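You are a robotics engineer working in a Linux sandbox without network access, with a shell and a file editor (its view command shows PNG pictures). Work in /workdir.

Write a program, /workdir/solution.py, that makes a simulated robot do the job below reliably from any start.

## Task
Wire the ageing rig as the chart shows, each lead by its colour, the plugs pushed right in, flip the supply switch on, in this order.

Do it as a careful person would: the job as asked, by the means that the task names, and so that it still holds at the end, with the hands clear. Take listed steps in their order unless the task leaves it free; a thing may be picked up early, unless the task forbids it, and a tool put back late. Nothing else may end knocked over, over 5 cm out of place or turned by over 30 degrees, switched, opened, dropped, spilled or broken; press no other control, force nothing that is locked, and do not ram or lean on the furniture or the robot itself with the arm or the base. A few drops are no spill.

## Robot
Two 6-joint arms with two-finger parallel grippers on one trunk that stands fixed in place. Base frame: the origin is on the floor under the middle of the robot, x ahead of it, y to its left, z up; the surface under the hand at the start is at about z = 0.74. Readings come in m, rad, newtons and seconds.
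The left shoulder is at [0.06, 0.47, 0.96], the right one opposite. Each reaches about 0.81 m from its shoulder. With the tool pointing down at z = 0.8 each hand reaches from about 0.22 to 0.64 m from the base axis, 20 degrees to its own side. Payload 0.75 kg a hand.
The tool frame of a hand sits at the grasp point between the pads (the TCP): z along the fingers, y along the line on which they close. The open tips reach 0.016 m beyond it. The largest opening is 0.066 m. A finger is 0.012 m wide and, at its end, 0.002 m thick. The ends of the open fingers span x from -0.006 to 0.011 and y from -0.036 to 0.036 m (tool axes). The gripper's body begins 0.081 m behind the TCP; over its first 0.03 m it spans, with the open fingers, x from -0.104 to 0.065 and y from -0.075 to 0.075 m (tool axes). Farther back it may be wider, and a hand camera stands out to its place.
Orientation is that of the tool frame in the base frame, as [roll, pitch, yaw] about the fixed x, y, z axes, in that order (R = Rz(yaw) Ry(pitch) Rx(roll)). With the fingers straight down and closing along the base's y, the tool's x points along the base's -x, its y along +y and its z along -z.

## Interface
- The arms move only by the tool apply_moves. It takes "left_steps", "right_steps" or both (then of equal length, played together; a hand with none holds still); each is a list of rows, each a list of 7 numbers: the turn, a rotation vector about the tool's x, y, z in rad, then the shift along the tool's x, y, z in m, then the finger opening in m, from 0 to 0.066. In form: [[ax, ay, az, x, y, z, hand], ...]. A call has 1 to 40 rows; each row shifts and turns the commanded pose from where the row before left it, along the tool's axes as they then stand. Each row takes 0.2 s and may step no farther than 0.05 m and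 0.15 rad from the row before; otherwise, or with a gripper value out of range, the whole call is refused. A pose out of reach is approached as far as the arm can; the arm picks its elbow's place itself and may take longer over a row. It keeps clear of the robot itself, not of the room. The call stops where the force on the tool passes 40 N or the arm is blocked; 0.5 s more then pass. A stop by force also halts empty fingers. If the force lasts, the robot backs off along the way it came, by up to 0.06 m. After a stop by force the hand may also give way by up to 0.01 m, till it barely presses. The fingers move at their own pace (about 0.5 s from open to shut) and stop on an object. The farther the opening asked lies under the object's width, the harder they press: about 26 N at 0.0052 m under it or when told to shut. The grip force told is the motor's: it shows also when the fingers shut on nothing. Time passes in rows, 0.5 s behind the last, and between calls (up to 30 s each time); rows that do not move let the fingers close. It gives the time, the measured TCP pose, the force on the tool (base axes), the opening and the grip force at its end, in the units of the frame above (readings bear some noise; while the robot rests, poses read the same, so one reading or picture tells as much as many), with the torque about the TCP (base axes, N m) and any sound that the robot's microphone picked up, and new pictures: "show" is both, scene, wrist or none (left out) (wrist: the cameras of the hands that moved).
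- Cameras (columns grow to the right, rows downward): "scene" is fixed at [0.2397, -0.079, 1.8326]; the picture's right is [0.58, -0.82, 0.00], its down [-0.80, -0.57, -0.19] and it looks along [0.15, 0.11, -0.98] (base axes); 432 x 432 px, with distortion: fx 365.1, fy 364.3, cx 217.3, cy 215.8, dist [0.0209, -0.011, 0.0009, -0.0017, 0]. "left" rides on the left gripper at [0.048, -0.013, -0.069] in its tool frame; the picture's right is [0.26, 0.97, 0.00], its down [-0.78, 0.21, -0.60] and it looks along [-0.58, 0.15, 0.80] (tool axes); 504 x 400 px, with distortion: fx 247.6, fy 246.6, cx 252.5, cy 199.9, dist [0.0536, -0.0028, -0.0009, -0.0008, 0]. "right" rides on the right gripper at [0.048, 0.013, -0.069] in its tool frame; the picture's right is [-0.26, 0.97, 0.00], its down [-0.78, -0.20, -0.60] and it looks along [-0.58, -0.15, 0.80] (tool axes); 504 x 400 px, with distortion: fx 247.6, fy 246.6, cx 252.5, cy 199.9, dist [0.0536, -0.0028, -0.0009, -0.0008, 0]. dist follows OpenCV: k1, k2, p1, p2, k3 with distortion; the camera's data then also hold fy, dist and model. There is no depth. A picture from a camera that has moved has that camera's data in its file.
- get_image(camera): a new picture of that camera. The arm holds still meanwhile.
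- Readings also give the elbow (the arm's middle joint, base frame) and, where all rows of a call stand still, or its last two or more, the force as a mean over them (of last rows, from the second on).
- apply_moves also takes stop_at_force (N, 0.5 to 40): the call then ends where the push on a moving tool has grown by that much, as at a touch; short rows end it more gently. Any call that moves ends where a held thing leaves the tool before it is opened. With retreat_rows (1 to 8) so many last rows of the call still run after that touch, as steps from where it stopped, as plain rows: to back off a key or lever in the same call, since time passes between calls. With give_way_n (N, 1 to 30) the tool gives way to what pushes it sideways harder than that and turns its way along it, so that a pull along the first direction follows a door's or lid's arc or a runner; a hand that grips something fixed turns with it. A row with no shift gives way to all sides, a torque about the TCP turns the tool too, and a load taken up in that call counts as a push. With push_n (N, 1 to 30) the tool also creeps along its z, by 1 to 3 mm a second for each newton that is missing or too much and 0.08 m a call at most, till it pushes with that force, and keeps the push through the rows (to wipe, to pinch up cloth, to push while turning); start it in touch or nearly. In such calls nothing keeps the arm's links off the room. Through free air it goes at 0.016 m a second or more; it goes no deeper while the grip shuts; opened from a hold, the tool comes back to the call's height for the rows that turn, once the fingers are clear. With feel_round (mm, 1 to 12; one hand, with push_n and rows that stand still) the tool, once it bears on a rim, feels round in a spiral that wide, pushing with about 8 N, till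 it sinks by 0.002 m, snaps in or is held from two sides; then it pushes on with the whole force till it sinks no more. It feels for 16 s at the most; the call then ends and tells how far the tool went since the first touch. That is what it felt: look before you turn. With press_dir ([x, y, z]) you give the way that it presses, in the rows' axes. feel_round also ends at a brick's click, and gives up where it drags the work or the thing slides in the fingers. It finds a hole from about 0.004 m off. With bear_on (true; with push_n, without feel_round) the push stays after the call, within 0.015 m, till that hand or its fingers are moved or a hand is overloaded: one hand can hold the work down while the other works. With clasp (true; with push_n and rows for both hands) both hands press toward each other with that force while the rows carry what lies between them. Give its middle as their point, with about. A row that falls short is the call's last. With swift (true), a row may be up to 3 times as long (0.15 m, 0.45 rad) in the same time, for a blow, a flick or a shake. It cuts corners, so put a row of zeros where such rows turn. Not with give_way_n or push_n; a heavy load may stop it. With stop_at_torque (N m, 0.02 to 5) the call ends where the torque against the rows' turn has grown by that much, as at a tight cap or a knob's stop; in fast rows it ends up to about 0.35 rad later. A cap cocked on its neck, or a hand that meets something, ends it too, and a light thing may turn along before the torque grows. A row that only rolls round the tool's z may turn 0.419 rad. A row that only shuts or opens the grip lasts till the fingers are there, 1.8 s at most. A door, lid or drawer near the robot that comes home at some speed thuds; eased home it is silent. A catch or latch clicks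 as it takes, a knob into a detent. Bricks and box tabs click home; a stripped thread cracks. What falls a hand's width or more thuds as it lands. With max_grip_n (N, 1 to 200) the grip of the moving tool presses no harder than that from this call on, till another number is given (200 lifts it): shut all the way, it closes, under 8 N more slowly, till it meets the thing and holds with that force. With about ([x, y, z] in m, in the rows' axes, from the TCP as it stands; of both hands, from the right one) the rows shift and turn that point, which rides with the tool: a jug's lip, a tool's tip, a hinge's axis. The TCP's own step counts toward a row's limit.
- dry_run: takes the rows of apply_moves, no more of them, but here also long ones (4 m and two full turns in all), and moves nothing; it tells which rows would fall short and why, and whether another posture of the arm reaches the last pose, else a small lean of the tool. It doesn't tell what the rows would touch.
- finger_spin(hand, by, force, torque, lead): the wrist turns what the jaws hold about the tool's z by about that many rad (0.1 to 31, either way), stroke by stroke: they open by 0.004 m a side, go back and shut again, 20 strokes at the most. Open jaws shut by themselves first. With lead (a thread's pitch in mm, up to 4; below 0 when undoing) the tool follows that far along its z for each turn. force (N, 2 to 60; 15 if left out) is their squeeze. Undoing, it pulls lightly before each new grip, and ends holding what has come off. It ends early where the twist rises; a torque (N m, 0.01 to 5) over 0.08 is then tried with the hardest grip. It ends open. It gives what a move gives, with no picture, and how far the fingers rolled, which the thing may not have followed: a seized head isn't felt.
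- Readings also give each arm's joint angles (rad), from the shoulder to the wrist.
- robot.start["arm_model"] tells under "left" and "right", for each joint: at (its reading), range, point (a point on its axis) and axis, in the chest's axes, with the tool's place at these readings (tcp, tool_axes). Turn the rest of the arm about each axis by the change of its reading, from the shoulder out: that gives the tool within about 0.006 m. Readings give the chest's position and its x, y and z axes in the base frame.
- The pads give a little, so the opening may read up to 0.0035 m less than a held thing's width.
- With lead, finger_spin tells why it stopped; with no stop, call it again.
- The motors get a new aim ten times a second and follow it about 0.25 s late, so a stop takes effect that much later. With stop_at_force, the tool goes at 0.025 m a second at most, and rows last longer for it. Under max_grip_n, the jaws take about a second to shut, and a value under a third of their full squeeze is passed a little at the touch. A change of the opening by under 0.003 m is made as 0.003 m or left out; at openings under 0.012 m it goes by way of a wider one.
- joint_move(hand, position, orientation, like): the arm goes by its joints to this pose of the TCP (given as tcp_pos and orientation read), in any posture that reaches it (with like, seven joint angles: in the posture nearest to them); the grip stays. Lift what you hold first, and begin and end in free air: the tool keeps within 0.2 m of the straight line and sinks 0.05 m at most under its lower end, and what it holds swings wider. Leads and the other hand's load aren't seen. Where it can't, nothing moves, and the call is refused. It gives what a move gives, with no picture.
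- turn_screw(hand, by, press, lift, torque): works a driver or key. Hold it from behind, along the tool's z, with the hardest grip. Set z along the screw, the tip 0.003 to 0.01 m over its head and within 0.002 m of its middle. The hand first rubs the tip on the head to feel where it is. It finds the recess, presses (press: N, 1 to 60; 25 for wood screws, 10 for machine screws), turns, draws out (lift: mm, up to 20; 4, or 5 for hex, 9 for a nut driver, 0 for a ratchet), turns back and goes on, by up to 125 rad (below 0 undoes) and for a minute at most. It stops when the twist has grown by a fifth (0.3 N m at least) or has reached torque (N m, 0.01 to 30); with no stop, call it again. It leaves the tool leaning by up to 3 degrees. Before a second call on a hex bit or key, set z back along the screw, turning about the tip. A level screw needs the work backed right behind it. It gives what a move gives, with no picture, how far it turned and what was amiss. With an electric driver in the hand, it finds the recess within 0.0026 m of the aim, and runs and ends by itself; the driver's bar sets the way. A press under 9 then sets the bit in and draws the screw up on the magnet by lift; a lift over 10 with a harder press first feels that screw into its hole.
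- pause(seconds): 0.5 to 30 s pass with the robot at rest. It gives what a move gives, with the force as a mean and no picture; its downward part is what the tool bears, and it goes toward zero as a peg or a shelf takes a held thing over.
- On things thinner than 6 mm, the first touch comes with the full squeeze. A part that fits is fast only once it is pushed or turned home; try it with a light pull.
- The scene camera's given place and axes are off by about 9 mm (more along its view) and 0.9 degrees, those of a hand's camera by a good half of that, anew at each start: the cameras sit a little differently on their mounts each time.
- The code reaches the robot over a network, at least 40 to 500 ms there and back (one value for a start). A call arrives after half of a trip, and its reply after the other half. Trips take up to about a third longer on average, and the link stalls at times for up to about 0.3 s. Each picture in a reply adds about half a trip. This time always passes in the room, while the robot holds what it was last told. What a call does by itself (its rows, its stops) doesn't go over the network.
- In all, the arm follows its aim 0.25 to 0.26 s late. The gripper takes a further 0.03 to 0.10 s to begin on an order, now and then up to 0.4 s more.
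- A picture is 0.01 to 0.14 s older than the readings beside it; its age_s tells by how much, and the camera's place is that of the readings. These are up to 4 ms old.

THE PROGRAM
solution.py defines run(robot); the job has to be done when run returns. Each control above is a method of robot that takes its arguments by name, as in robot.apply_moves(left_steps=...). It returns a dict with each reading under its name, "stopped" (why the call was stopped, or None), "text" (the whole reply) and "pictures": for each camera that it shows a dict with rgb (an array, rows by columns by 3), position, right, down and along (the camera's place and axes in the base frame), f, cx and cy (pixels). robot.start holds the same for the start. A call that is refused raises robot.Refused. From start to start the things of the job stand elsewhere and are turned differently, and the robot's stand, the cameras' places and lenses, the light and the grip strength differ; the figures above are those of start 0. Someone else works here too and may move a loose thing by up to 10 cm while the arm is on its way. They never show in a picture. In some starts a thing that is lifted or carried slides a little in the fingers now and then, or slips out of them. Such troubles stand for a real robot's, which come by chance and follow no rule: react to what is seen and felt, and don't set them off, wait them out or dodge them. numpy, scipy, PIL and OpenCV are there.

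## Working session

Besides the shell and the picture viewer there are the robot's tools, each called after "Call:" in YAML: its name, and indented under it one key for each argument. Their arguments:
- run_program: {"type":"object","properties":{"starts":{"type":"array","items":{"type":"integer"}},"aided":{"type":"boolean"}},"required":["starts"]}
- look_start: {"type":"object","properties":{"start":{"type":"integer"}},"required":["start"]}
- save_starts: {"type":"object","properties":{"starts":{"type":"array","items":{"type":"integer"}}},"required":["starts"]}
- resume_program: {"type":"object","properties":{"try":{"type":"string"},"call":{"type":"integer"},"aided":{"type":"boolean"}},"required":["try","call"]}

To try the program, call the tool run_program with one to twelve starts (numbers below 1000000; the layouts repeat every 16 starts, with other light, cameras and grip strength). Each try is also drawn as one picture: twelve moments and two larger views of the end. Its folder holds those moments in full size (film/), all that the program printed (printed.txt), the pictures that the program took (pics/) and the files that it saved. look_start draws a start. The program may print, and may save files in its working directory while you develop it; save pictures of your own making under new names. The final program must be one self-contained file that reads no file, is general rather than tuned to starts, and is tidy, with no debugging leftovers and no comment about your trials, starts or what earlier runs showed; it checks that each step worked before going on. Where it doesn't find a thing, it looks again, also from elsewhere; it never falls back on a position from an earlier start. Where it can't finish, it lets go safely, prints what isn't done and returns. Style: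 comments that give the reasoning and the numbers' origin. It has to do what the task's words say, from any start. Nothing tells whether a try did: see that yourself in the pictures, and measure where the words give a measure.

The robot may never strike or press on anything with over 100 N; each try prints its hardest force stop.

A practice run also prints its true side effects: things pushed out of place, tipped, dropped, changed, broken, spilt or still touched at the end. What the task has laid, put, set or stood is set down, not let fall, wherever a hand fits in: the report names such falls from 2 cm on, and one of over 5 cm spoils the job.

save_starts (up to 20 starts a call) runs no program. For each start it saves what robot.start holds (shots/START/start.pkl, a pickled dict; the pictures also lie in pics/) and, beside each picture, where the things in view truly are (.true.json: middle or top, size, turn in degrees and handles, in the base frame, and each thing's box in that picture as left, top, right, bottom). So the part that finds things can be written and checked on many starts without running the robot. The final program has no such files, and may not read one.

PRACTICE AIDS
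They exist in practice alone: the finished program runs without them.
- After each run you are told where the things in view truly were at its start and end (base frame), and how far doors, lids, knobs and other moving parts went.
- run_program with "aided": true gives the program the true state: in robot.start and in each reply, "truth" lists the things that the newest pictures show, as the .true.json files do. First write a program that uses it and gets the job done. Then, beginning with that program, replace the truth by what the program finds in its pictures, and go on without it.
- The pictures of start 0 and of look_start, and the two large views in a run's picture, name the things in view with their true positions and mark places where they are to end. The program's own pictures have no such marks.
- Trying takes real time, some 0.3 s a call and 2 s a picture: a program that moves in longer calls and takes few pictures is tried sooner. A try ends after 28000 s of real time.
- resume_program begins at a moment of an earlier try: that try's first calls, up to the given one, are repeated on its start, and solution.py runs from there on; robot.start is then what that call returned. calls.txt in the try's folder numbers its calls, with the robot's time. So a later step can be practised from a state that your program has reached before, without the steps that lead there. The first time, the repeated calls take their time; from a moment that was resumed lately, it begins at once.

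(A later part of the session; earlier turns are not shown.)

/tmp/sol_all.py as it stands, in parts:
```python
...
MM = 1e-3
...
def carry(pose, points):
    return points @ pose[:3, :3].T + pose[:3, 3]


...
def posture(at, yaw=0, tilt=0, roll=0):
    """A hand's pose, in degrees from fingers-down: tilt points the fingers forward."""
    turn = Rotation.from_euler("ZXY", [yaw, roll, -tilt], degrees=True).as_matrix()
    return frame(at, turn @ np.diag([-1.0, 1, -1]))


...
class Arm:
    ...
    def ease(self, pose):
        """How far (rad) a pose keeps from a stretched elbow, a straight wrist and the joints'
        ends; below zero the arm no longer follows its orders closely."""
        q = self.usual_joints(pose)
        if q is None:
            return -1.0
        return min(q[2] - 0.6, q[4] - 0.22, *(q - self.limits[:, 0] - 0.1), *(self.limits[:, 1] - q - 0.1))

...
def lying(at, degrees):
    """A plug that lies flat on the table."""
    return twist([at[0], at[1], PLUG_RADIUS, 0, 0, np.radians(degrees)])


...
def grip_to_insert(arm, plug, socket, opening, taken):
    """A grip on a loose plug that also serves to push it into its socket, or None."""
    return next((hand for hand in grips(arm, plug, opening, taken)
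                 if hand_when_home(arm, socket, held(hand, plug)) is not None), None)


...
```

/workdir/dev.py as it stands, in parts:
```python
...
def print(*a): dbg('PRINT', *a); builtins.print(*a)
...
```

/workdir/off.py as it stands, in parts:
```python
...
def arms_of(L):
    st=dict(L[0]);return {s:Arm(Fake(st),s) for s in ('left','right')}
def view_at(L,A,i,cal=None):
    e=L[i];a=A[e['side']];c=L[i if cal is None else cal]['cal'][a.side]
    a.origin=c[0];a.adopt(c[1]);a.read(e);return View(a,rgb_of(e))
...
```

```bash
cd /workdir && cat src/10_head.py src/20_arm.py
```

```text
"""Wire the ageing rig as its chart shows, then switch its supply on.

The motors' readings are millimetres and degrees off, while a socket takes a pin only within
about 2 mm. So each arm first finds the rig's labelled sockets and calibrates itself on them.
All later work is done in the rig's frame: the origin lies on the table under socket IN,
x points into the sockets, y to the left and z up. Lengths are in m, angles in rad unless
they are called degrees.
"""
import functools
import itertools
from collections import Counter

import cv2
import numpy as np
from numpy.linalg import inv, norm
from scipy.spatial.transform import Rotation

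MM = 1e-3
X, Y, Z = np.eye(3)

# From the robot's description.
TABLE_HEIGHT = 0.74
WIDE_OPEN = 0.066
TURNING_JOINTS = [0, 1, 3, 4, 5, 6]  # the third of the seven readings is always zero

# Measured on the arm, from the shoulder out: how far friction makes each joint trail its
# aim when it turns forth or back, and its stiffness in N m / rad.
LAG_FORTH = np.array([1.5, 7, 9, 2, 3, 3]) * 1e-3
LAG_BACK = np.array([-2.5, -22, -6, -2, -3, -3]) * 1e-3
STIFFNESS = np.array([73, 250, 300, 57, 105, 20])
# The corners of a shut finger in the tool frame, measured in the hand camera's pictures.
# The heel is the lowest point of a hand that tilts.
FINGER = MM * np.array([[8, 0, 16], [-2, 0, 16], [8, 2, 16], [-2, 2, 16],
                        [31, 0, -52], [-16, 0, -52], [31, 27, -52], [-16, 27, -52]])
FINGER_HEEL = FINGER[0]

# The rig's own dimensions, measured in pictures: each socket's place along the front, and
# the width and height of the label that stands 22 mm above it (mm).
RIG = {"OUT": (135, 34, 11.5), "IN": (0, 18.5, 15),
       "1": (-54, 10, 15), "2": (-96, 10.5, 15), "3": (-138, 11, 15), "4": (-180, 11.5, 15),
       "A": (-296, 14.5, 15), "B": (-352, 13.5, 15), "C": (-408, 14.5, 15), "D": (-464, 13.5, 15)}
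SOCKET_HEIGHT = 36 * MM
SOCKETS = {name: np.array([0, size[0] * MM, SOCKET_HEIGHT]) for name, size in RIG.items()}


class Stuck(Exception):
    """A step that the job depends on cannot be done."""


# ---------------------------------------------------------------- geometry

def frame(at, axes=np.eye(3)):
    """The 4 x 4 pose with this origin and these axes (also for stacks of them)."""
    pose = np.zeros(np.shape(at)[:-1] + (4, 4))
    pose[..., :3, :3], pose[..., :3, 3], pose[..., 3, 3] = axes, at, 1
    return pose


def twist(step):
    """The pose given by a shift and a rotation vector."""
    step = np.asarray(step, float)
    axes = Rotation.from_rotvec(step[..., 3:].reshape(-1, 3)).as_matrix()
    return frame(step[..., :3], axes.reshape(step.shape[:-1] + (3, 3)))


def gap(a, b):
    """Shift and rotation vector that take pose a to pose b, in the outer axes."""
    return np.r_[b[:3, 3] - a[:3, 3], Rotation.from_matrix(b[:3, :3] @ a[:3, :3].T).as_rotvec()]


def apart(a, b):
    return norm((a - b)[:3, 3])


def shifted(pose, shift, turn=(0, 0, 0)):
    return frame(pose[:3, 3] + shift, Rotation.from_rotvec(turn).as_matrix() @ pose[:3, :3])


def carry(pose, points):
    return points @ pose[:3, :3].T + pose[:3, 3]


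def heading(degrees):
    return np.array([np.cos(np.radians(degrees)), np.sin(np.radians(degrees)), 0])


def posture(at, yaw=0, tilt=0, roll=0):
    """A hand's pose, in degrees from fingers-down: tilt points the fingers forward."""
    turn = Rotation.from_euler("ZXY", [yaw, roll, -tilt], degrees=True).as_matrix()
    return frame(at, turn @ np.diag([-1.0, 1, -1]))


def between(a, b, step, turn=0.12):
    """Evenly spaced poses after a, up to b."""
    way = gap(a, b)
    count = int(max(norm(way[:3]) / step, norm(way[3:]) / turn)) + 1
    return [shifted(a, way[:3] * k / count, way[3:] * k / count) for k in range(1, count + 1)]


def grid(corner, across, down, columns, rows):
    """The points of a flat raster in space, to rectify a picture on."""
    return corner + np.arange(columns)[:, None] * across + np.arange(rows)[:, None, None] * down


def block(*ranges):
    """The corners of a block, from its ranges in mm along x, y and z."""
    return MM * np.array(list(itertools.product(*ranges)))


def grown(mask, margin):
    return cv2.dilate(mask.astype(np.uint8), np.ones((2 * margin + 1,) * 2, np.uint8)) > 0


def robust_fit(misfit, x, rounds):
    """Gauss-Newton that discounts outliers. Both x and the misfits count in standard
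    deviations, so a unit prior pulls x to zero. misfit takes a stack of candidates."""
    probes = np.vstack([np.zeros(len(x)), 1e-4 * np.eye(len(x))])
    for _ in range(rounds):
        values = misfit(x + probes)
        error, slope = values[0], (values[1:] - values[0]) / 1e-4
        weighted = slope / (1 + (error / max(2.5, 3 * np.median(abs(error)))) ** 2)
        x = x - np.linalg.solve(weighted @ slope.T + np.eye(len(x)), weighted @ error + x)
    return x


# ---------------------------------------------------------------- arms and cameras

class Arm:
    """One arm: its calibrated kinematics, its camera and its moves in the rig's frame."""

    # Standard deviations of the calibration's unknowns, from the errors that the robot's
    # description names: joint zeros, the rig's pose, the hand's and the camera's seat.
    SPREAD = np.array([0.02, 0.02, 0.02, 0.05, 0.05, 0.06,
                       0.05, 0.05, 0.004, 0.005, 0.005, 0.1,
                       0.001, 0.001, 0.001, 0.005, 0.005, 0.005,
                       0.005, 0.005, 0.007, 0.01, 0.01, 0.01])

    def __init__(self, robot, side):
        self.robot, self.side = robot, side
        self.sign = 1 if side == "left" else -1
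        start = robot.start
        model = start["arm_model"][side]
        chest = frame(start["chest position"], np.transpose(start["chest axes"]))
        self.zero, self.limits, points, axes = (
            np.array(model[key], float)[TURNING_JOINTS] for key in ("at", "range", "point", "axis"))
        self.points = carry(chest, points)
        self.axes = axes @ chest[:3, :3].T / norm(axes, axis=1)[:, None]
        self.screws = np.zeros((6, 4, 4))
        self.screws[:, :3, :3] = np.cross(np.eye(3), self.axes[:, None])
        self.screws[:, :3, 3] = np.cross(self.points, self.axes)
        self.home = chest @ frame(model["tcp"], self.square(model["tool_axes"]))

        self.grip = WIDE_OPEN
        self.lag = np.zeros(6)  # how far the motors' aim is believed to lead the joints
        self.popped = False     # whether a plug was heard to come out
        self.read(start)

        picture = start["pictures"][side]
        camera = frame(picture["position"], self.square([picture[k] for k in ("right", "down", "along")]))
        self.nominal_mount = inv(self.chain(self.q)) @ camera
        self.focal = np.array([picture["f"], picture.get("fy", picture["f"])])
        self.centre = np.array([picture["cx"], picture["cy"]])
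        self.distortion = np.array(picture.get("dist", np.zeros(5)), float)

        self.origin = TABLE_HEIGHT * Z  # the rig's origin in the base frame, once it is found
        self.sightings = []             # (joint angles, socket, direction in the camera)
        self.fingertips = []            # (point on the hand, direction in the camera)
        self.adopt(np.zeros(len(self.SPREAD)))

    @staticmethod
    def square(axes):
        return Rotation.from_matrix(np.transpose(axes)).as_matrix()

    # ----- kinematics

    def links(self, q):
        """How each link is displaced at these joint angles (also for stacks of them)."""
        angle = (q - self.zero)[..., None, None]
        turns = np.eye(4) + np.sin(angle) * self.screws + (1 - np.cos(angle)) * (self.screws @ self.screws)
        return list(itertools.accumulate(np.moveaxis(turns, -3, 0), np.matmul))

    def chain(self, q):
        """The tool's pose as the robot reckons it."""
        return self.links(q)[-1] @ self.home

    def jacobian(self, q):
        links = np.array(self.links(q))
        axes = np.einsum("jab,jb->ja", links[:, :3, :3], self.axes)
        points = np.einsum("jab,jb->ja", links[:, :3, :3], self.points) + links[:, :3, 3]
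        return np.c_[np.cross(axes, (links[-1] @ self.home)[:3, 3] - points), axes].T

    def invert_chain(self, pose, q):
        """Damped Newton steps from q to the joint angles of a pose; None if there are none."""
        for _ in range(40):
            miss = gap(self.chain(q), pose)
            if norm(miss) < 5e-5:
                return q
            slope = self.jacobian(q)
            step = np.linalg.solve(slope.T @ slope + 1e-6 * np.eye(6), slope.T @ miss)
            q = q + step / max(1, abs(step).max() / 0.3)
        return None

    def hand(self, q=None):
        """The tool's true pose in the rig's frame."""
        return self.base @ self.chain((self.q if q is None else q) + self.offsets) @ self.seat

    def joints_for(self, pose, near):
        q = self.invert_chain(inv(self.base) @ pose @ inv(self.seat), near + self.offsets)
        return None if q is None else q - self.offsets

    def usual_joints(self, pose):
        """The joint angles of a pose with the elbow up and the wrist bent down, or None."""
        ahead = (inv(self.base) @ pose)[:3, 3] - self.points[0]
        swing = np.arctan2(ahead[1], ahead[0]) * self.axes[0, 2]
        q = self.joints_for(pose, np.array([swing, 0.5, 1.5, 0, 1.2, swing]))
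        return None if q is None else (q + np.pi) % (2 * np.pi) - np.pi

    def ease(self, pose):
        """How far (rad) a pose keeps from a stretched elbow, a straight wrist and the joints'
        ends; below zero the arm no longer follows its orders closely."""
        q = self.usual_joints(pose)
        if q is None:
            return -1.0
        return min(q[2] - 0.6, q[4] - 0.22, *(q - self.limits[:, 0] - 0.1), *(self.limits[:, 1] - q - 0.1))

    # ----- calibration

    def unpack(self, x):
        x = x * self.SPREAD
        return (x[..., :6], twist(x[..., 6:12]) @ frame(-self.origin), twist(x[..., 12:18]),
                self.nominal_mount @ twist(x[..., 18:]))

    def adopt(self, x):
        self.unknowns = x
        self.offsets, self.base, self.seat, self.mount = self.unpack(x)

    def misfit(self, x):
        """By how much (in units of 0.4 mm) each seen socket and fingertip misses its ray."""
        offsets, base, seat, mount = self.unpack(x[:, None])
        q, points, rays = map(np.array, zip(*self.sightings))
        groups = [(base @ self.chain(q + offsets) @ seat @ mount, points, rays)]
        if self.fingertips:
            groups.append((mount, *map(np.array, zip(*self.fingertips))))
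        misses = []
        for eye, points, rays in groups:
            seen = ((points - eye[..., :3, 3])[..., None, :] @ eye[..., :3, :3])[..., 0, :]
            misses.append((seen - rays * seen[..., 2:])[..., :2].reshape(len(x), -1))
        return np.hstack(misses) / (0.4 * MM)

    def refit(self, rounds=3):
        self.adopt(robust_fit(self.misfit, self.unknowns, rounds))

    # ----- moving

    def read(self, reply):
        self.reply = reply
        self.popped |= self.heard("pop")
        self.opening = reply[self.side + "_gripper_width"]
        self.force = np.array(reply[self.side + "_ft_force"])
        axes = Rotation.from_euler("xyz", reply[self.side + "_orientation"]).as_matrix()
        angles = np.array(reply[self.side + "_joint angles"])[TURNING_JOINTS]
        # The tool's pose is given with more digits than the joint angles.
        finer = self.invert_chain(frame(reply[self.side + "_tcp_pos"], axes), angles)
        self.q = angles if finer is None else finer

    def send(self, aims, grip=None, rest=0, **options):
        """Aim the motors at these joint angles in turn, then stand still for some rows."""
        self.grip = self.grip if grip is None else float(grip)
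        poses = [self.chain(self.q + self.lag)]
        for aim in aims:
            poses += between(poses[-1], self.chain(aim), 0.049, 0.149)  # a row's limits
        steps = [gap(np.eye(4), inv(a) @ b) for a, b in zip(poses, poses[1:])] + [np.zeros(6)] * rest
        rows = [[*step[3:].tolist(), *step[:3].tolist(), self.grip] for step in steps]
        for first in range(0, len(rows), 40):
            self.read(self.robot.apply_moves(**{self.side + "_steps": rows[first:first + 40]}, **options))
            if self.reply["stopped"]:
                self.lag = np.zeros(6)  # a stop sets the aim to where the arm is
                return False
        if aims:
            self.lag = aims[-1] - self.q
        return True

    def path(self, a, b, step):
        """Poses on the straight line. A wide turn goes the way round that the last joint allows."""
        first, last = self.usual_joints(a), self.usual_joints(b)
        if first is None or last is None or abs(last - first)[5] < 2:
            return between(a, b, step)
        middle = frame((a + b)[:3, 3] / 2, self.hand((first + last) / 2)[:3, :3])
        return between(a, middle, step) + between(middle, b, step)

    def move(self, *goals, step=0.04, **options):
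        """Go through free air by these poses, aiming each joint ahead by what friction will
        take. Tells whether the hand got there, but for the usual sag."""
        q, lag, aims = self.q, self.lag, []
        for a, b in zip((self.hand(),) + goals, goals):
            for pose in self.path(a, b, step):
                then = self.joints_for(pose, q)
                if then is not None:
                    # A joint that turns back by 3 mrad has to cross all its friction.
                    lag = np.clip(lag + 10 * (then - q), LAG_BACK, LAG_FORTH)
                    q = then
                    aims.append(q + lag)
        done = self.send(aims, **options)
        if done:
            # Reckoning from the reading, not from the order, makes the next move correct this one.
            self.lag = lag
        return done and apart(self.hand(), goals[-1]) < 0.02

    def look(self, *goals, rest=2, **options):
        """Move and take a picture. It is up to 0.14 s old, so the arm has to rest first."""
        if not self.move(*goals, rest=rest, show="wrist", **options):
            self.send([], rest=rest, show="wrist")
        return View(self, self.reply["pictures"][self.side]["rgb"])

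    def heard(self, sound):
        return any(line.startswith("heard") and sound in line for line in self.reply["text"].splitlines())


class View:
    """A hand camera's picture with the joint angles that it was taken at."""

    def __init__(self, arm, rgb):
        self.arm, self.q, self.opening = arm, arm.q, arm.opening
        self.rgb = np.asarray(rgb, np.float32)

    @property
    def hand(self):
        return self.arm.hand(self.q)

    @property
    def eye(self):
        return self.hand @ self.arm.mount

    def project(self, points):
        seen = carry(inv(self.eye), points)
        depth = np.maximum(seen[..., 2], 0.1 * norm(seen, axis=-1))  # keeps what is behind out
        x, y = seen[..., 0] / depth, seen[..., 1] / depth
        k1, k2, p1, p2, k3 = self.arm.distortion
        r = np.minimum(x * x + y * y, 2)  # the lens model ends at the picture's corners
        radial = 1 + r * (k1 + r * (k2 + r * k3))
        bent = np.stack([x * radial + 2 * p1 * x * y + p2 * (r + 2 * x * x),
                         y * radial + 2 * p2 * x * y + p1 * (r + 2 * y * y)], -1)
        return bent * self.arm.focal + self.arm.centre

    def direction(self, point):
        """The direction to a point, in the camera's axes and at unit depth."""
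        seen = carry(inv(self.eye), point)
        return seen / seen[2]

    def sample(self, points, image=None):
        pixels = self.project(points).astype(np.float32)
        return cv2.remap(self.rgb if image is None else image, pixels, None, cv2.INTER_LINEAR)

    def pixel_size(self, point):
        return norm(point - self.eye[:3, 3]) / self.arm.focal[0]

    def covered(self, corners, margin=3):
        """The pixels that a convex solid covers, with a margin in pixels."""
        mask = np.zeros(self.rgb.shape[:2], np.uint8)
        cv2.fillConvexPoly(mask, cv2.convexHull(self.project(corners).round().astype(np.int32)), 1)
        return grown(mask, margin)

    def finger(self, sign, share=1.0):
        """The corners of a finger, or of this share of its length."""
        corners = np.r_[FINGER[:4], FINGER[:4] + share * (FINGER[4:] - FINGER[:4])]
        return carry(self.hand, (corners + self.opening / 2 * Y) * [1, sign, 1])
```

```bash
cd /workdir && cat src/30_rig.py src/40_see.py src/50_leads.py
```

```text
# ---------------------------------------------------------------- finding the rig

RASTER = 0.6 * MM  # of rectified pictures of the rig's front


def ring_pattern(light_box, blur):
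    """A socket: a dark disc with light rings of 3.8 and 8.9 mm radius."""
    fine = np.arange(-96, 97) * RASTER / 4 / MM
    radius = np.hypot(fine, fine[:, None])
    pattern = 0.7 * (abs(radius - 3.8) < 0.4) + (abs(radius - 8.9) <= 0.5) + light_box * (radius > 9.4)
    return cv2.GaussianBlur(pattern.astype(np.float32), (0, 0), 4 * blur / RASTER)[20:-20:4, 20:-20:4]


def label_pattern(name, degrees, blur):
    ink = cv2.putText(np.zeros((200, 400), np.uint8), name, (30, 150), cv2.FONT_HERSHEY_SIMPLEX, 4, 255, 20)
    if name == "1":
        cv2.line(ink, (46, 150), (102, 150), 255, 16)  # the rig's 1 stands on a foot
    left, top, width, height = cv2.boundingRect(ink)
    size = np.array(RIG[name][1:]) * MM / RASTER
    canvas = (np.maximum(size, 26) + 10).astype(int)
    linear = cv2.getRotationMatrix2D((0, 0), degrees, 1)[:, :2] * size / (width, height)
    placing = np.c_[linear, canvas / 2 - linear @ (left + width / 2, top + height / 2)]
    ink = cv2.warpAffine(cv2.blur(ink, (4, 4)), placing, canvas).astype(np.float32)
    return cv2.GaussianBlur(-ink if name == "OUT" else ink, (0, 0), blur / RASTER)


def likeness(image, pattern):
    """Correlation with a pattern, at the pattern's middle. Blank areas score nothing."""
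    pattern = pattern - pattern.mean()
    size = pattern.shape[::-1]
    variance = cv2.blur(image * image, size) - cv2.blur(image, size) ** 2
    return cv2.filter2D(image, -1, pattern / pattern.std() / pattern.size) / np.sqrt(abs(variance) + 1)


def front_patch(view, middle, half_width, half_height):
    """Red channel (in which the blue box is as dark as the black one), rectified on an
    upright plane, with the raster's points."""
    columns, rows = int(half_width / RASTER), int(half_height / RASTER)
    points = grid(middle + RASTER * (columns * Y + rows * Z), -RASTER * Y, -RASTER * Z,
                  2 * columns + 1, 2 * rows + 1)
    return view.sample(points, view.rgb[..., 0]), points


def read_label(view, socket):
    """The name written above a socket, or None where no name stands out."""
    patch, _ = front_patch(view, socket + 22 * MM * Z, 27 * MM, 17 * MM)
    row, column = np.array(patch.shape) // 2
    blur = 0.8 * view.pixel_size(socket)
    scores = Counter({
        name: max(likeness(patch, label_pattern(name, degrees, blur))[row - 7:row + 8, column - 8:column + 9].max()
                  for degrees in (-7, 0, 7)) for name in RIG})
    (name, best), (_, second) = scores.most_common(2)
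    return name if best > max(0.65, second + 0.03) else None


def search_sockets(view, depths):
    """Sockets by name, looked for on upright planes at these x; each with a point on its ray."""
    eye, hits = view.eye[:3, 3], []
    for x in depths:
        middle = np.array([x, eye[1], SOCKET_HEIGHT])
        distance = norm(middle - eye)
        patch, points = front_patch(view, middle, distance, 0.02 + 0.2 * distance)
        for light_box in (0, 1):
            # A dark disc on a light box is a plainer pattern and so needs a higher score.
            score = likeness(patch, ring_pattern(light_box, 0.9 * view.pixel_size(middle))) - 0.2 * light_box
            peaks = (score > 0.62) & (score == cv2.dilate(score, np.ones((31, 31), np.uint8)))
            hits += zip(score[peaks], points[peaks])
    found, tried = {}, []
    for _, point in sorted(hits, key=lambda hit: -hit[0]):
        if len(tried) < 12 and all(norm(view.direction(point) - other) > 0.04 for other in tried):
            tried.append(view.direction(point))
            found.setdefault(read_label(view, point), point)
    found.pop(None, None)
    return found


def pinpoint_socket(view, name, reach=6 * MM, least=0.7):
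    """Where a socket shows on the rig's front, near where it is expected; or None."""
    patch, points = front_patch(view, SOCKETS[name], reach + 12 * MM, reach + 12 * MM)
    blur = max(0.9 * view.pixel_size(SOCKETS[name]), 0.5 * MM)
    score = likeness(patch, ring_pattern(name == "OUT", blur)) - 0.2 * (name == "OUT")
    _, best, _, peak = cv2.minMaxLoc(score[20:-20, 20:-20])
    column, row = np.add(peak, 20)
    around = score[row - 1:row + 2, column - 1:column + 2]
    if best < max(least, around.max()):
        return None
    across, down = ((c - a) / (4 * b - 2 * a - 2 * c + 1e-9) for a, b, c in (around[1], around[:, 1]))
    return points[row, column] - RASTER * (across * Y + down * Z)


def note_sockets(view, found):
    view.arm.sightings += [(view.q, SOCKETS[name], view.direction(point))
                           for name, point in found.items() if point is not None]


def find_rig(arm):
    """Look over the table from well above it till two labelled sockets agree on the rig's place."""
    for y, height, tilt in ((0.1, 0.22, 0), (0.2, 0.2, 5), (0.02, 0.2, 5), (0.32, 0.2, 5), (0.15, 0.2, -15)):
        view = arm.look(posture([0.36, arm.sign * y, height], 0, tilt))
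        eye = view.eye[:3, 3]
        found = search_sockets(view, eye[0] + np.geomspace(0.12, 0.4, 14))
        origins = [eye + (point - eye) * (SOCKET_HEIGHT - eye[2]) / (point - eye)[2] - SOCKETS[name]
                   for name, point in found.items()]
        for a, b in itertools.combinations(origins, 2):
            if norm(a - b) < 20 * MM:
                note_sockets(view, found)
                arm.origin = arm.origin + (a + b) / 2
                arm.refit(12)
                return view
    raise Stuck(f"the {arm.side} hand's camera finds no labelled sockets")


def note_fingertips(arm, views):
    """The fingers are what stays dark in all views; their corners place the camera on the hand."""
    brightest = np.max([view.rgb.min(axis=2) for view in views], axis=0)
    view = views[0]
    for side in (1, -1):
        corner = np.array([FINGER_HEEL[0], side * WIDE_OPEN / 2, FINGER_HEEL[2]])
        places = grid(corner - 20 * MM * (X + Y), 0.2 * MM * X, 0.2 * MM * Y, 200, 200)
        patch = view.sample(carry(view.hand, places), brightest).astype(np.uint8)
        _, dark = cv2.threshold(np.minimum(patch, np.percentile(patch, 70).astype(np.uint8)), 0, 1,
                                cv2.THRESH_BINARY_INV | cv2.THRESH_OTSU)
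        _, blobs, sizes, _ = cv2.connectedComponentsWithStats(dark)
        finger = places[blobs == 1 + sizes[1:, cv2.CC_STAT_AREA].argmax()]
        seen = finger[(finger @ (X - side * Y)).argmax()]
        arm.fingertips.append((corner, view.direction(carry(view.hand, seen))))


def calibrate(arm):
    """View the sockets on the arm's side in varied postures, from afar first, and fit the
    arm's errors to where they show."""
    views = [find_rig(arm)]
    names = ("OUT", "IN", "1", "2") if arm.side == "left" else ("D", "B", "4", "2")
    # Which socket, mm before and above it, and yaw, tilt and roll as for the left arm.
    for index, back, up, yaw, tilt, roll in (
            (2, 80, 120, -25, 15, 0), (1, 120, 120, 0, 20, 0), (0, 110, 100, 25, 5, 0), (0, 100, 70, -25, 5, 0),
            (0, 50, 35, 0, 22, 0), (1, 50, 35, 0, 22, 0), (2, 50, 35, 0, 22, -10), (3, 50, 35, 0, 22, -20),
            (3, 140, 60, -10, 22, 0)):
        yaw, roll = arm.sign * yaw, arm.sign * roll
        place = SOCKETS[names[index]] + MM * (up * Z - back * heading(yaw))
        view = arm.look(posture(place, yaw, tilt, roll))
        note_sockets(view, search_sockets(view, view.eye[0, 3] * np.linspace(-0.16, 0.16, 5)))
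        arm.refit(6)
        views.append(view)
    arm.sightings = []
    for view in views:
        note_sockets(view, {name: pinpoint_socket(view, name) for name in SOCKETS})
    if len(arm.sightings) < 10:
        raise Stuck(f"the {arm.side} arm saw too few sockets to calibrate itself")
    note_fingertips(arm, views)
    arm.refit(6)


# ---------------------------------------------------------------- colours and the chart

# Each lead's tint as tint() gives it against the grey table, measured in pictures.
TINTS = {"red": 0.85 * np.exp(0.05j), "yellow": 1.1 * np.exp(0.91j),
         "green": 0.5 * np.exp(2.27j), "blue": 0.72 * np.exp(-2.51j)}
COLOURS = [*TINTS, "white"]


def tint(rgb, neutral):
    """Hue and strength of colour as one complex number, free of the light's cast and of
    shading. Adding 10 keeps the grain of dark pixels colourless."""
    return np.log((rgb + 10) / (neutral + 10)) @ np.exp(2j * np.pi * np.arange(3) / 3)


def colour_index(tints, least):
    """Each pixel's place in COLOURS, or -1 where it has under this share of a lead's tint."""
    ratios = tints[..., None] / np.array(list(TINTS.values()))
    matches = (ratios.real > least) & (abs(np.angle(ratios)) < 0.4)  # red and yellow lie 0.86 apart
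    return np.where(matches.any(axis=-1), matches.argmax(axis=-1), -1)


def chart_votes(view):
    """Orders in which eight thin coloured lines cross a line through the picture. In the chart
    that happens only under the row of terminals 1 to 4 and A to D."""
    wall = view.sample(grid(np.array([0.15, 0.15, 0.45]), -MM * Y, -MM * Z, 600, 380))
    paper = cv2.morphologyEx(cv2.blur(wall, (3, 3)), cv2.MORPH_CLOSE, np.ones((1, 15), np.uint8))
    lines = colour_index(tint(cv2.blur(wall, (1, 3)), paper), 0.25)
    columns, votes = np.arange(600), Counter()
    for row, slope in itertools.product(range(380), np.linspace(-0.2, 0.2, 17)):
        scan = lines[np.clip(row + slope * (columns - 300), 0, 379).astype(int), columns]
        order = [index for index, run in itertools.groupby(scan.tolist()) if index >= 0 and len(list(run)) > 1]
        if sorted(order[:4]) == sorted(order[4:]) == [0, 1, 2, 3]:
            votes[tuple(order)] += 1
    return votes


def read_chart(arm):
    """The colour that belongs in each socket. Two views have to agree on it."""
    readings = Counter()
    for y, height, yaw, tilt in ((-65, 330, -20, 58), (-45, 330, -15, 62), (-45, 290, -25, 45),
                                 (-25, 330, -35, 60), (-65, 290, -5, 55), (-45, 360, -20, 68)):
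        votes = chart_votes(arm.look(posture(MM * np.array([-112, y, height]), yaw, tilt)))
        for order, count in votes.most_common(1):
            readings[order] += count >= 20  # slanting lines through the tangle give a few stray votes
            if readings[order] == 2:
                # The one lead that is left over joins the two sockets that are left over.
                return {"OUT": "white", "IN": "white", **{name: COLOURS[k] for name, k in zip("1234ABCD", order)}}
    raise Stuck("the chart could not be read")


# ---------------------------------------------------------------- finding the leads

def lathed(*profile):
    """Points on a solid of revolution about x, from pairs of x and radius in mm."""
    return MM * np.array([[x, radius * np.cos(angle), radius * np.sin(angle)]
                          for x, radius in profile for angle in np.radians(range(0, 360, 10))])


# A plug, measured in pictures. Its frame sits in the middle of its body, with x along the pin.
PLUG_RADIUS, SHOULDER, PIN_LENGTH, CABLE_RADIUS = 6.5 * MM, 13 * MM, 10 * MM, 2 * MM
BODY = lathed((13, 5.2), (11.5, 6.4), (-10, 6.4), (-13, 5.2))
SLEEVE = lathed((-13, 4), (-23, 2.6))
# The supply, the dimmer and the lamps' box.
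BOXES = [block((0, 84), span, (0, 72)) for span in ((81, 190), (-215, 35), (-500, -260))]
# The table before the rig, at the height of a lying plug's axis.
TABLE_RASTER = 1.5 * MM
TABLE = grid(np.array([-0.34, -0.65, PLUG_RADIUS]), TABLE_RASTER * Y, TABLE_RASTER * X, 670, 235)
# What a pixel shows if it isn't a lead.
BARE, HIDDEN = len(COLOURS), len(COLOURS) + 1


def lying(at, degrees):
    """A plug that lies flat on the table."""
    return twist([at[0], at[1], PLUG_RADIUS, 0, 0, np.radians(degrees)])


def seated(socket):
    return frame(SOCKETS[socket] - SHOULDER * X)


def bearing(direction):
    return np.degrees(np.arctan2(direction[1], direction[0]))


class LeadView:
    """A view with each pixel sorted as part of a lead, bare or hidden."""

    def __init__(self, view):
        self.view, rgb = view, cv2.GaussianBlur(view.rgb, (0, 0), 0.7)
        fingers = view.covered(view.finger(1)) | view.covered(view.finger(-1))
        boxes = [view.covered(box) for box in BOXES]
        table = ~(fingers | np.any(boxes, axis=0))
        neutral = np.median(rgb[table], axis=0)
        self.tints = tint(rgb, neutral)
        self.brightness = ((rgb + 10) / (neutral + 10)).mean(axis=2)

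        # White shows as 1.45 to 1.8 times the brightness of the table around it, but for a shaded rim.
        grey = table & (abs(self.tints) < 0.15)
        around = cv2.blur(grey * self.brightness, (71, 71)) / (cv2.blur(grey * 1.0, (71, 71)) + 1e-6)
        index = colour_index(self.tints, 0.45)
        index[grown(grey & (self.brightness > 1.17 * around), 1) & (index < 0)] = COLOURS.index("white")
        self.labels = np.where(index < 0, BARE, index).astype(np.uint8)
        self.labels[fingers | boxes[1] & (index == COLOURS.index("blue"))] = HIDDEN

    def label(self, points, labels=None):
        return cv2.remap(self.labels if labels is None else labels, self.view.project(points).astype(np.float32),
                         None, cv2.INTER_NEAREST, borderValue=HIDDEN)

    def share_shown(self, plug):
        """How much of a plug that lay here would be in sight."""
        return (self.label(carry(plug, BODY)[None]) != HIDDEN).mean()

    def amount(self, colour):
        """How much each pixel looks like this lead: about 1 more on it than beside it."""
        if colour == "white":
            return (2 * self.brightness * np.clip(1 - abs(self.tints), 0, 1)).astype(np.float32)
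        ratio = self.tints / TINTS[colour]
        return np.clip(ratio.real - abs(ratio.imag), 0, 1.1).astype(np.float32)


def outline(view, plug):
    """Points of a plug's visible outline, one a mm, with outward steps of 1 mm in the picture."""
    per_mm = MM / view.pixel_size(plug[:3, 3])
    near_finger = view.covered(view.finger(-view.arm.sign, 0.35), 1)
    points, steps = [], []
    for part, other in ((BODY, SLEEVE), (SLEEVE, BODY)):
        pixels = view.project(carry(plug, part)).astype(np.float32)
        ring = cv2.convexHull(pixels, returnPoints=False)[:, 0]
        ring = np.r_[ring, ring[0]]
        edges = np.diff(pixels[ring], axis=0)
        run = np.r_[0, np.cumsum(norm(edges, axis=1))]
        hidden = near_finger | view.covered(carry(plug, other), 0)
        for place in np.interp(np.arange(0, run[-1] - 0.01, per_mm), run, range(len(run))):
            k = int(place)
            point = part[ring[k]] + (place - k) * (part[ring[k + 1]] - part[ring[k]])
            column, row = (pixels[ring[k]] + (place - k) * edges[k]).round().astype(int)
            if 0 <= row < hidden.shape[0] and 0 <= column < hidden.shape[1] and not hidden[row, column]:
                points.append(point)
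                steps.append(edges[k, ::-1] * [1, -1] * per_mm / norm(edges[k]))
    return np.reshape(points, (-1, 3)), np.reshape(steps, (-1, 2))


def fit_plug(sights, colour, plug, spread, in_hand=False):
    """The pose near a guess at which the plug's outline lies best on the edges of its colour,
    and the mean contrast along it. spread is how far the guess may be off: mm along the
    plug's axes, then degrees about them. The search narrows a cloud of candidates."""
    spread = np.r_[MM * np.array(spread[:3]), np.radians(spread[3:])]
    amounts = [sight.amount(colour) for sight in sights]
    random, middle, scatter = np.random.default_rng(0), np.zeros(6), np.eye(6)
    finest = max(0.6, 1.2 * sights[0].view.pixel_size(plug[:3, 3]) / MM)
    for reach in np.geomspace(2.5, finest, 14):
        tries = middle + random.normal(size=(300, 6)) @ np.linalg.cholesky(scatter).T
        poses, contrasts = plug @ twist(tries * spread), [np.zeros((300, 1))]
        for sight, amount in zip(sights, amounts):
            points, steps = outline(sight.view, plug @ twist(middle * spread))
            if len(points):
                pixels = sight.view.project(points @ poses[:, :3, :3].mT + poses[:, None, :3, 3])
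                inner, outer = (cv2.remap(amount, (pixels + way * reach * steps).astype(np.float32), None,
                                          cv2.INTER_LINEAR, borderMode=cv2.BORDER_REPLICATE) for way in (-1, 1))
                # In the fingers' shade white is barely lighter or darker than the table behind it.
                contrasts.append(np.tanh(2.5 * abs(inner - outer) if in_hand and colour == "white" else inner - outer))
        contrasts = np.hstack(contrasts)
        best = np.argsort((tries ** 2).sum(axis=1) / 2 - contrasts.sum(axis=1))[:25]
        middle, scatter = tries[best].mean(axis=0), np.cov(tries[best].T) + 0.4 * scatter
    return plug @ twist(middle * spread), contrasts[best].mean()


def plug_pattern(degrees):
    """A plug from above: its colour counts on the body and the start of the cable, and counts
    against it beside and before the body."""
    offsets = grid(-20 * (X + Y), Y, X, 41, 41) * TABLE_RASTER / MM
    along, aside = offsets @ heading(degrees), abs(offsets @ heading(degrees + 90))
    body = (abs(along) < 12) & (aside > 2) & (aside < 5.5)
    tail = (along < -14) & (along > -29) & (aside < 1.6)
    free = (abs(along) < 14) & (abs(aside - 10) < 1.5) | (abs(along - 21) < 4) & (aside < 6)
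    return (0.7 * body / body.sum() + 0.3 * tail / tail.sum() - free / free.sum()).astype(np.float32)


class Survey:
    """What some views from above show of the leads on the table."""

    def __init__(self, views, taken):
        self.sights = [LeadView(view) for view in views]
        maps = []
        for sight in self.sights:
            labels = sight.labels.copy()
            for socket in taken:
                labels[sight.view.covered(carry(seated(socket), np.r_[BODY, SLEEVE]), 1)] = HIDDEN
            maps.append(sight.label(TABLE, labels))
        self.maps = np.array(maps)

    def shows(self, plug):
        """Whether some view would show all of a plug that lay here."""
        return any(sight.share_shown(plug) == 1 for sight in self.sights)

    def plugs(self, colour):
        """The loose plugs of a colour: how plainly each shows, and its pose."""
        own = (self.maps == COLOURS.index(colour)).sum(axis=0)
        bare = (self.maps == BARE).sum(axis=0)
        # Where other things hide the table in every view, the colour is as likely as not.
        share = ((own + 0.1) / (own + bare + 0.2)).astype(np.float32)
        thick = cv2.erode(share, cv2.getStructuringElement(cv2.MORPH_ELLIPSE, (7, 7))) > 0.3
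        thick &= cv2.blur((own > 0) * 1.0, (13, 13)) > 0.2
        thick &= ~grown(cv2.blur(share, (21, 21)) > 0.68, 12)  # a plug fills under half of 30 by 30 mm
        windows = np.lib.stride_tricks.sliding_window_view(np.pad(share, 20), (41, 41))[thick]
        headings = range(-180, 180, 10)
        scores = np.tensordot(windows, [plug_pattern(degrees) for degrees in headings], ([1, 2], [1, 2]))
        places, found = TABLE[thick], []
        while (score := scores.max(initial=0)) > 0.45:  # a plug in full view scores 0.7 to 0.9
            place, turn = np.unravel_index(scores.argmax(), scores.shape)
            rough = lying(places[place], headings[turn])
            scores[(abs(carry(inv(rough), places)) < [0.032, 0.009, 1]).all(axis=1)] = 0
            sights = [sight for sight in self.sights if sight.share_shown(rough) > 0.5]
            if sights:
                plug, contrast = fit_plug(sights, colour, rough, (2, 2, 0, 0, 0, 8))
                if contrast > 0.27:  # plugs give 0.35 to 0.6, bunched cables and other things about 0.2
                    found.append((score + contrast, plug))
        return found

    def cloud(self, spot):
        """Points on the leads within 0.13 m of a spot, and their colours' indices. A point
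        counts where two views show one colour and none shows bare ground. That leaves a
        streak of 20 mm or so upright through each cable, whose middle is its height."""
        ground = grid(spot * [1, 1, 0] - 0.13 * (X + Y), 1.5 * MM * Y, 1.5 * MM * X, 174, 174)
        heights = np.arange(-8, 65, 4) * MM
        labels = np.array([[sight.label(ground + height * Z) for height in heights] for sight in self.sights])
        possible = (labels != BARE).all(axis=0) & (ground[..., 0] < 0)
        points, indices = [], []
        for index in range(len(COLOURS)):
            filled = possible & ((labels == index).sum(axis=0) >= 2)
            columns = (filled.sum(axis=0) >= 2) & filled[heights > 0].any(axis=0)
            filled = filled[:, columns]
            points.append(ground[columns] + np.outer(heights @ filled / filled.sum(axis=0), Z))
            indices += [index] * len(points[-1])
        return np.vstack(points), np.array(indices)


def trace_tail(plug, points):
    """Poses along the cable behind a plug, 6 mm apart, from the points of its colour."""
    at, way, tail = carry(plug, -22 * MM * X), plug[:3, 0], []
    for _ in range(18):
        # A crossing cable may hide a step or two.
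        for step in (6 * MM, 12 * MM, 18 * MM):
            near = points[norm((points - at + step * way)[:, :2], axis=1) < 4.5 * MM]
            if len(near) >= 4:
                break
        else:
            break
        way = heading(bearing(at - near.mean(axis=0) + 4 * MM * way))
        at = near.mean(axis=0)
        tail.append(lying(at, bearing(way)))
    return tail
```

```bash
cd /workdir && grep -E "loose|order|connect|aside|PRINT" runs/012_start48/out.txt | cut -c1-330 | head -50
```

```text
16 t42 loose {'red': [], 'yellow': [(1.48, array([-0.063,  0.109]), -10), (1.45, array([-0.07 ,  0.038]), -9)], 'green': [], 'blue': [(1.4, array([-0.137, -0.117]), 14), (1.37, array([-0.156, -0.039]), 14)], 'white': [(1.62, array([-0.048,  0.156]), 13), (1.6, array([-0.06 ,  0.234]), 14)]}
31 t82 loose {'red': [(1.54, array([-0.066, -0.319]), 15), (1.53, array([-0.088, -0.242]), 16)], 'yellow': [(1.48, array([-0.063,  0.109]), -10), (1.45, array([-0.07 ,  0.038]), -9)], 'green': [(1.53, array([-0.08 , -0.408]), 3), (1.42, array([-0.076, -0.488]), 2)], 'blue': [(1.41, array([-0.137, -0.117]), 14), (1.37, array([-0.
31 t82 order IN OUT B 4 C D 1 3 A 2
35 t92 connect IN left [-0.05   0.156  0.007] 12.3103 1 0.024 10
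55 t126 order OUT B 4 C D 1 3 A 2
58 t135 connect OUT left [-0.062  0.232  0.007] 36.9125 1 0.024 11
79 t170 order B 4 C D 1 3 A 2
83 t180 connect B right [-0.066 -0.319  0.007] 15.5671 1 0.024 13
103 t214 order 4 C D 1 3 A 2
106 t221 connect 4 right [-0.081 -0.408  0.007] 3.2389 1 0.024 12
128 t257 order C D 1 3 A 2
131 t266 connect C right [-0.085 -0.477  0.007] -52.1504 1 0.024 12
152 t303 order D 1 3 A 2
155 t311 connect D right [-0.137 -0.117  0.007] 14.1706 1 0.024 12
177 t350 order 2 1 3
181 t361 connect 2 left [-0.07   0.039  0.007] -5.0464 1 0.024 8
202 t394 order 1 A 3
206 t406 connect 1 right [-0.068 -0.226  0.007] 24.4438 1 0.024 18
229 t444 order A 3
233 t455 connect A left [-0.052  0.115  0.007] 13.1418 1 0.024 11
233 PRINT yellow lead to A: no free grip on the plug or its cable is within reach
233 t455 order A 3
236 t492 connect A left [-0.052  0.115  0.007] 13.2206 1 0.024 10
236 PRINT yellow lead to A: no free grip on the plug or its cable is within reach
236 t492 order 3 A
240 PRINT blue lead to 3: the plug isn't where it was seen
243 t541 connect 3 right [-0.17  -0.171  0.007] 76.7716 1 0.0198 18
264 t578 order A
268 t590 connect A left [-0.052  0.115  0.007] 13.2043 1 0.024 10
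268 PRINT yellow lead to A: no free grip on the plug or its cable is within reach
268 t590 order A
271 t627 connect A left [-0.052  0.115  0.007] 13.1209 1 0.024 10
271 PRINT yellow lead to A: no free grip on the plug or its cable is within reach
271 t627 order A
274 t664 connect A left [-0.052  0.115  0.007] 13.1755 1 0.024 9
274 PRINT yellow lead to A: no free grip on the plug or its cable is within reach
274 t664 order A
277 t701 connect A left [-0.052  0.115  0.007] 13.2471 1 0.024 11
277 PRINT yellow lead to A: no free grip on the plug or its cable is within reach
277 t701 order A
280 t739 connect A left [-0.052  0.115  0.007] 13.1837 1 0.024 10
280 PRINT yellow lead to A: no free grip on the plug or its cable is within reach
280 t739 order A
283 t776 connect A left [-0.052  0.115  0.007] 13.013 1 0.024 9
283 PRINT yellow lead to A: no free grip on the plug or its cable is within reach
283 t776 order A
286 t813 connect A left [-0.052  0.115  0.007] 13.0797 1 0.024 10
286 PRINT yellow lead to A: no free grip on the plug or its cable is within reach
286 t813 order A
289 t850 connect A left [-0.052  0.115  0.007] 13.1202 1 0.024 10
```

```bash
cd /workdir && cat d16.py | head -50; cat d2.py | head -30
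```

```text
from d2 import *
CH=dict(OUT='white',IN='white');CH.update({'1':'red','B':'red','2':'yellow','A':'yellow','3':'blue','D':'blue','4':'green','C':'green'})
def events(run,maxn=40):
    L=log(run);A=arms_of(L)
    lines=[l.split() for l in open(f'runs/{run}/out.txt')]
    asides={int(w[0]):w for w in lines if len(w)>2 and w[2]=='aside'}
    con={int(w[0]):w for w in lines if len(w)>2 and w[2]=='connect'}
    for i,w in list(con.items())[:maxn]:
        I=[k for k in range(i-6,i+1) if L[k]['tag'].startswith(('survey','<listcomp>')) and L[k]['pictures']][-3:]
        yield L,A,i,w,I,i in asides
if __name__=='__main__':
  ims=[]
  for run in sys.argv[1:]:
    o=[]
    for L,A,i,w,I,aside in events(run,26):
        if not aside and float(w[-2])>.017: o.append(w[3]);continue
        sv=Survey([view_at(L,A,k) for k in I],[]);a=Surroundings(sv,CH[w[3]],L[i]['around']['plug']);op=a.opening_for(a.plug)
        o.append(f"{w[3]}({float(w[-2])*1e3:.0f}>{op*1e3:.0f})")
        if op<.017:
            im=topview(L,A,I[-1],a.plug[:3,3],.07,200);cv2.putText(im,f"{run[9:]}:{i} {w[3]} {op*1e3:.0f}",(5,15),0,.5,(255,0,255),2);ims+=[im,plot_around(a,200,.07)]
    print(run[9:],*o)
  mont(ims[:80],'v/%s.png'%sys.argv[1][9:],10,1)
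from off import *
def topview(L,A,i,c,R=.13,n=330):
    v=view_at(L,A,i);k=2*R/n
    P=grid(np.array([c[0]+R,c[1]+R,.008]),-k*Y,-k*X,n,n)
    return bgr(v.sample(P))
if __name__=='__main__':
  ims=[]
  for run in sys.argv[1:]:
    L=log(run);A=arms_of(L);o=[]
    lines=[l.split() for l in open(f'runs/{run}/out.txt')]
    asides={int(w[0]):w for w in lines if len(w)>2 and w[2]=='aside'}
    con={int(w[0]):w for w in lines if len(w)>2 and w[2]=='connect'}
    last=None
    for i,w in con.items():
        o.append(w[3]+('*' if i in asides else ''))
        if i in asides and w[3] not in('IN','OUT') :
            im=topview(L,A,i-1,L[i]['around']['plug'][:3,3]);cv2.putText(im,f"{run[9:]}:{i} {w[3]} {'T' if '0.0007' in asides[i][3] else 'P'}",(5,20),0,.6,(255,0,255),2);ims.append(im)
    print(run,*o[:30])
  mont(ims,'v/a.png',6,1)
```

```bash
cd /workdir && cat > e1.py <<'E'
from d16 import *
run='012_start48'
L=log(run);A=arms_of(L)
view_at(L,A,233);view_at(L,A,206)
for side,sock in(('right','A'),('left','1')):
    arm=A[side];sh=carry(arm.base,arm.points[0]);print(side,sh)
    t=time.time()
    for y in (np.arange(-0.14,0.06,0.015) if side=='right' else np.arange(-0.26,-0.06,0.015)):
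        row=[]
        for x in np.arange(-0.22,-0.06,0.03):
            n=sum(grip_to_insert(arm,lying((x,y),d),sock,24*MM,[]) is not None for d in (-60,-30,0,30,60))
            p=lying((x,y),0)[:3,3]
            row.append(f"{n}/{norm((p-sh)[:2]):.3f}/{arm.ease(posture(p-0.03*X,0,20)):+.2f}")
        print(f"{y:+.3f}",*row)
    print(time.time()-t)
E
python3 e1.py; grep -E "order|connect|aside|PRINT" runs/012_start54/out.txt | cut -c1-200 | sed -n 10,70p
```

```text
right [-0.4759 -0.5764  0.173 ]
-0.140 5/0.506/+0.38 5/0.522/+0.35 5/0.539/+0.32 5/0.557/+0.28 5/0.576/+0.24 4/0.596/+0.18
-0.125 5/0.519/+0.35 5/0.534/+0.32 5/0.551/+0.28 5/0.569/+0.24 5/0.587/+0.20 4/0.607/+0.14
-0.110 5/0.532/+0.31 5/0.547/+0.28 5/0.563/+0.25 5/0.581/+0.20 4/0.599/+0.15 4/0.618/+0.09
-0.095 5/0.545/+0.27 5/0.560/+0.24 5/0.576/+0.20 4/0.593/+0.16 4/0.611/+0.10 3/0.630/+0.03
-0.080 5/0.558/+0.23 5/0.573/+0.19 4/0.588/+0.16 4/0.605/+0.11 4/0.623/+0.05 3/0.641/-0.03
-0.065 5/0.572/+0.18 4/0.586/+0.15 4/0.601/+0.10 4/0.617/+0.05 3/0.635/-0.02 3/0.653/-0.13
-0.050 4/0.585/+0.13 4/0.599/+0.09 4/0.614/+0.04 3/0.630/-0.02 3/0.647/-0.12 2/0.665/-1.00
-0.035 4/0.599/+0.07 3/0.612/+0.03 3/0.627/-0.03 3/0.642/-0.12 3/0.659/-1.00 2/0.677/-1.00
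-0.020 3/0.612/-0.00 3/0.626/-0.06 3/0.640/-0.14 3/0.655/-1.00 2/0.671/-1.00 0/0.689/-1.00
-0.005 3/0.626/-0.10 3/0.639/-0.19 2/0.653/-1.00 2/0.668/-1.00 2/0.684/-1.00 0/0.701/-1.00
+0.010 3/0.640/-1.00 2/0.652/-1.00 2/0.666/-1.00 2/0.681/-1.00 0/0.697/-1.00 0/0.713/-1.00
+0.025 2/0.654/-1.00 2/0.666/-1.00 2/0.679/-1.00 0/0.694/-1.00 0/0.709/-1.00 0/0.726/-1.00
+0.040 2/0.667/-1.00 2/0.679/-1.00 0/0.693/-1.00 0/0.707/-1.00 0/0.722/-1.00 0/0.738/-1.00
+0.055 1/0.681/-1.00 0/0.693/-1.00 0/0.706/-1.00 0/0.720/-1.00 0/0.735/-1.00 0/0.751/-1.00
13.189347267150879
left [-0.4661  0.3655  0.1727]
-0.260 2/0.672/-1.00 1/0.684/-1.00 0/0.696/-1.00 0/0.710/-1.00 0/0.725/-1.00 0/0.740/-1.00
-0.245 2/0.658/-1.00 2/0.670/-1.00 1/0.683/-1.00 0/0.697/-1.00 0/0.712/-1.00 0/0.728/-1.00
-0.230 2/0.644/-1.00 2/0.656/-1.00 2/0.670/-1.00 1/0.684/-1.00 0/0.699/-1.00 0/0.715/-1.00
-0.215 3/0.631/-0.15 3/0.643/-1.00 2/0.656/-1.00 2/0.671/-1.00 0/0.686/-1.00 0/0.703/-1.00
-0.200 3/0.617/-0.04 3/0.629/-0.10 3/0.643/-0.22 2/0.658/-1.00 2/0.674/-1.00 0/0.690/-1.00
-0.185 4/0.603/+0.04 3/0.616/-0.00 3/0.630/-0.06 3/0.645/-0.16 2/0.661/-1.00 2/0.678/-1.00
-0.170 4/0.589/+0.10 4/0.603/+0.07 3/0.617/+0.02 3/0.632/-0.05 3/0.649/-0.15 2/0.666/-1.00
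-0.155 4/0.576/+0.16 4/0.589/+0.13 4/0.604/+0.08 3/0.620/+0.03 3/0.636/-0.04 3/0.654/-0.16
-0.140 5/0.562/+0.21 4/0.576/+0.18 4/0.591/+0.14 4/0.607/+0.09 3/0.624/+0.03 3/0.642/-0.05
-0.125 5/0.549/+0.25 5/0.563/+0.22 5/0.578/+0.19 4/0.595/+0.14 4/0.612/+0.09 3/0.630/+0.02
-0.110 5/0.535/+0.29 5/0.550/+0.27 5/0.566/+0.23 5/0.582/+0.19 4/0.600/+0.14 4/0.619/+0.08
-0.095 5/0.522/+0.33 5/0.537/+0.30 5/0.553/+0.27 5/0.570/+0.23 4/0.588/+0.19 4/0.607/+0.13
-0.080 5/0.509/+0.37 5/0.524/+0.34 5/0.541/+0.31 5/0.558/+0.27 5/0.577/+0.23 4/0.596/+0.18
-0.065 5/0.496/+0.40 5/0.511/+0.38 5/0.528/+0.34 5/0.546/+0.31 5/0.565/+0.27 5/0.585/+0.22
12.62581992149353
131 t230 connect B right [-0.153 -0.353  0.007] -36.1492 1 0.0133 11
131 t230 aside (0.0007, 0.006) 0.024 [-0.069  0.043  0.     0.     0.     0.175] [-0.13  -0.32   0.007] -15.0
145 t254 connect B right [-0.129 -0.321  0.007] -15.9272 1 0.024 10
165 t282 order C A 1 2 D
168 t289 connect C right [-0.046 -0.427  0.007] -37.0063 1 0.024 12
189 t319 order A 1 2 D
193 t329 connect A left [-0.116 -0.084  0.007] 6.6027 1 0.024 5
193 t329 aside (0.0095, 0.0135) 0.024 [0. 0. 0. 0. 0. 0.] [-0.13  -0.095  0.007] 0.0
209 t356 connect A right [-0.129 -0.096  0.007] 1.8765 1 0.024 11
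230 t386 order 1 2 D
233 PRINT red lead to 1: the plug isn't where it was seen
236 t399 connect 1 right [-0.089 -0.247  0.007] -10.5312 1 0.0122 6
236 PRINT red lead to 1: no free grip on the plug or its cable is within reach
236 t399 order 2 D 1
240 t409 connect 2 left [-0.131 -0.022  0.007] 63.7399 1 0.024 7
262 t442 order 1 D
266 t452 connect 1 right [-0.089 -0.248  0.007] -10.1129 1 0.0128 6
266 t452 aside (0.0007, 0.006) 0.024 [-0.033  0.006  0.     0.     0.     0.005] [-0.145 -0.185  0.007] 0.0
282 t479 connect 1 left [-0.158 -0.161  0.007] 41.3972 1 -0.0046 0
282 PRINT red lead to 1: no free grip on the plug or its cable is within reach
291 PRINT green lead to 4: the plug isn't in socket 4
318 t549 order D 1
322 t558 connect D right [-0.165 -0.213  0.007] -60.3897 1 0.024 13
344 t592 order 4 1
347 PRINT green lead to 4: the plug isn't where it was seen
350 t605 connect 4 right [-0.031 -0.152  0.007] 57.7115 1 0.0135 18
350 t605 aside (0.0007, 0.006) 0.024 [-0.019 -0.029  0.     0.     0.    -0.057] [-0.07  -0.2    0.007] 60.0
364 t629 connect 4 right [-0.046 -0.211  0.007] 32.4415 1 0.024 16
386 t660 order 1
389 t667 connect 1 right [-0.165 -0.152  0.007] 50.5002 1 -0.0039 1
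389 PRINT red lead to 1: no free grip on the plug or its cable is within reach
389 t667 order 1
393 t677 connect 1 left [-0.166 -0.152  0.007] 51.4089 1 -0.0033 1
393 PRINT red lead to 1: no free grip on the plug or its cable is within reach
393 t677 order 1
397 t688 connect 1 right [-0.165 -0.152  0.007] 50.4572 1 -0.0039 1
397 t688 aside (0.0095, 0.0135) 0.017 [0. 0. 0. 0. 0. 0.] [-0.19  -0.125  0.007] 60.0
413 t716 connect 1 left [-0.19  -0.124  0.007] 61.4264 1 0.024 18
462 PRINT All five leads are in as the chart shows, and the supply is on.
```

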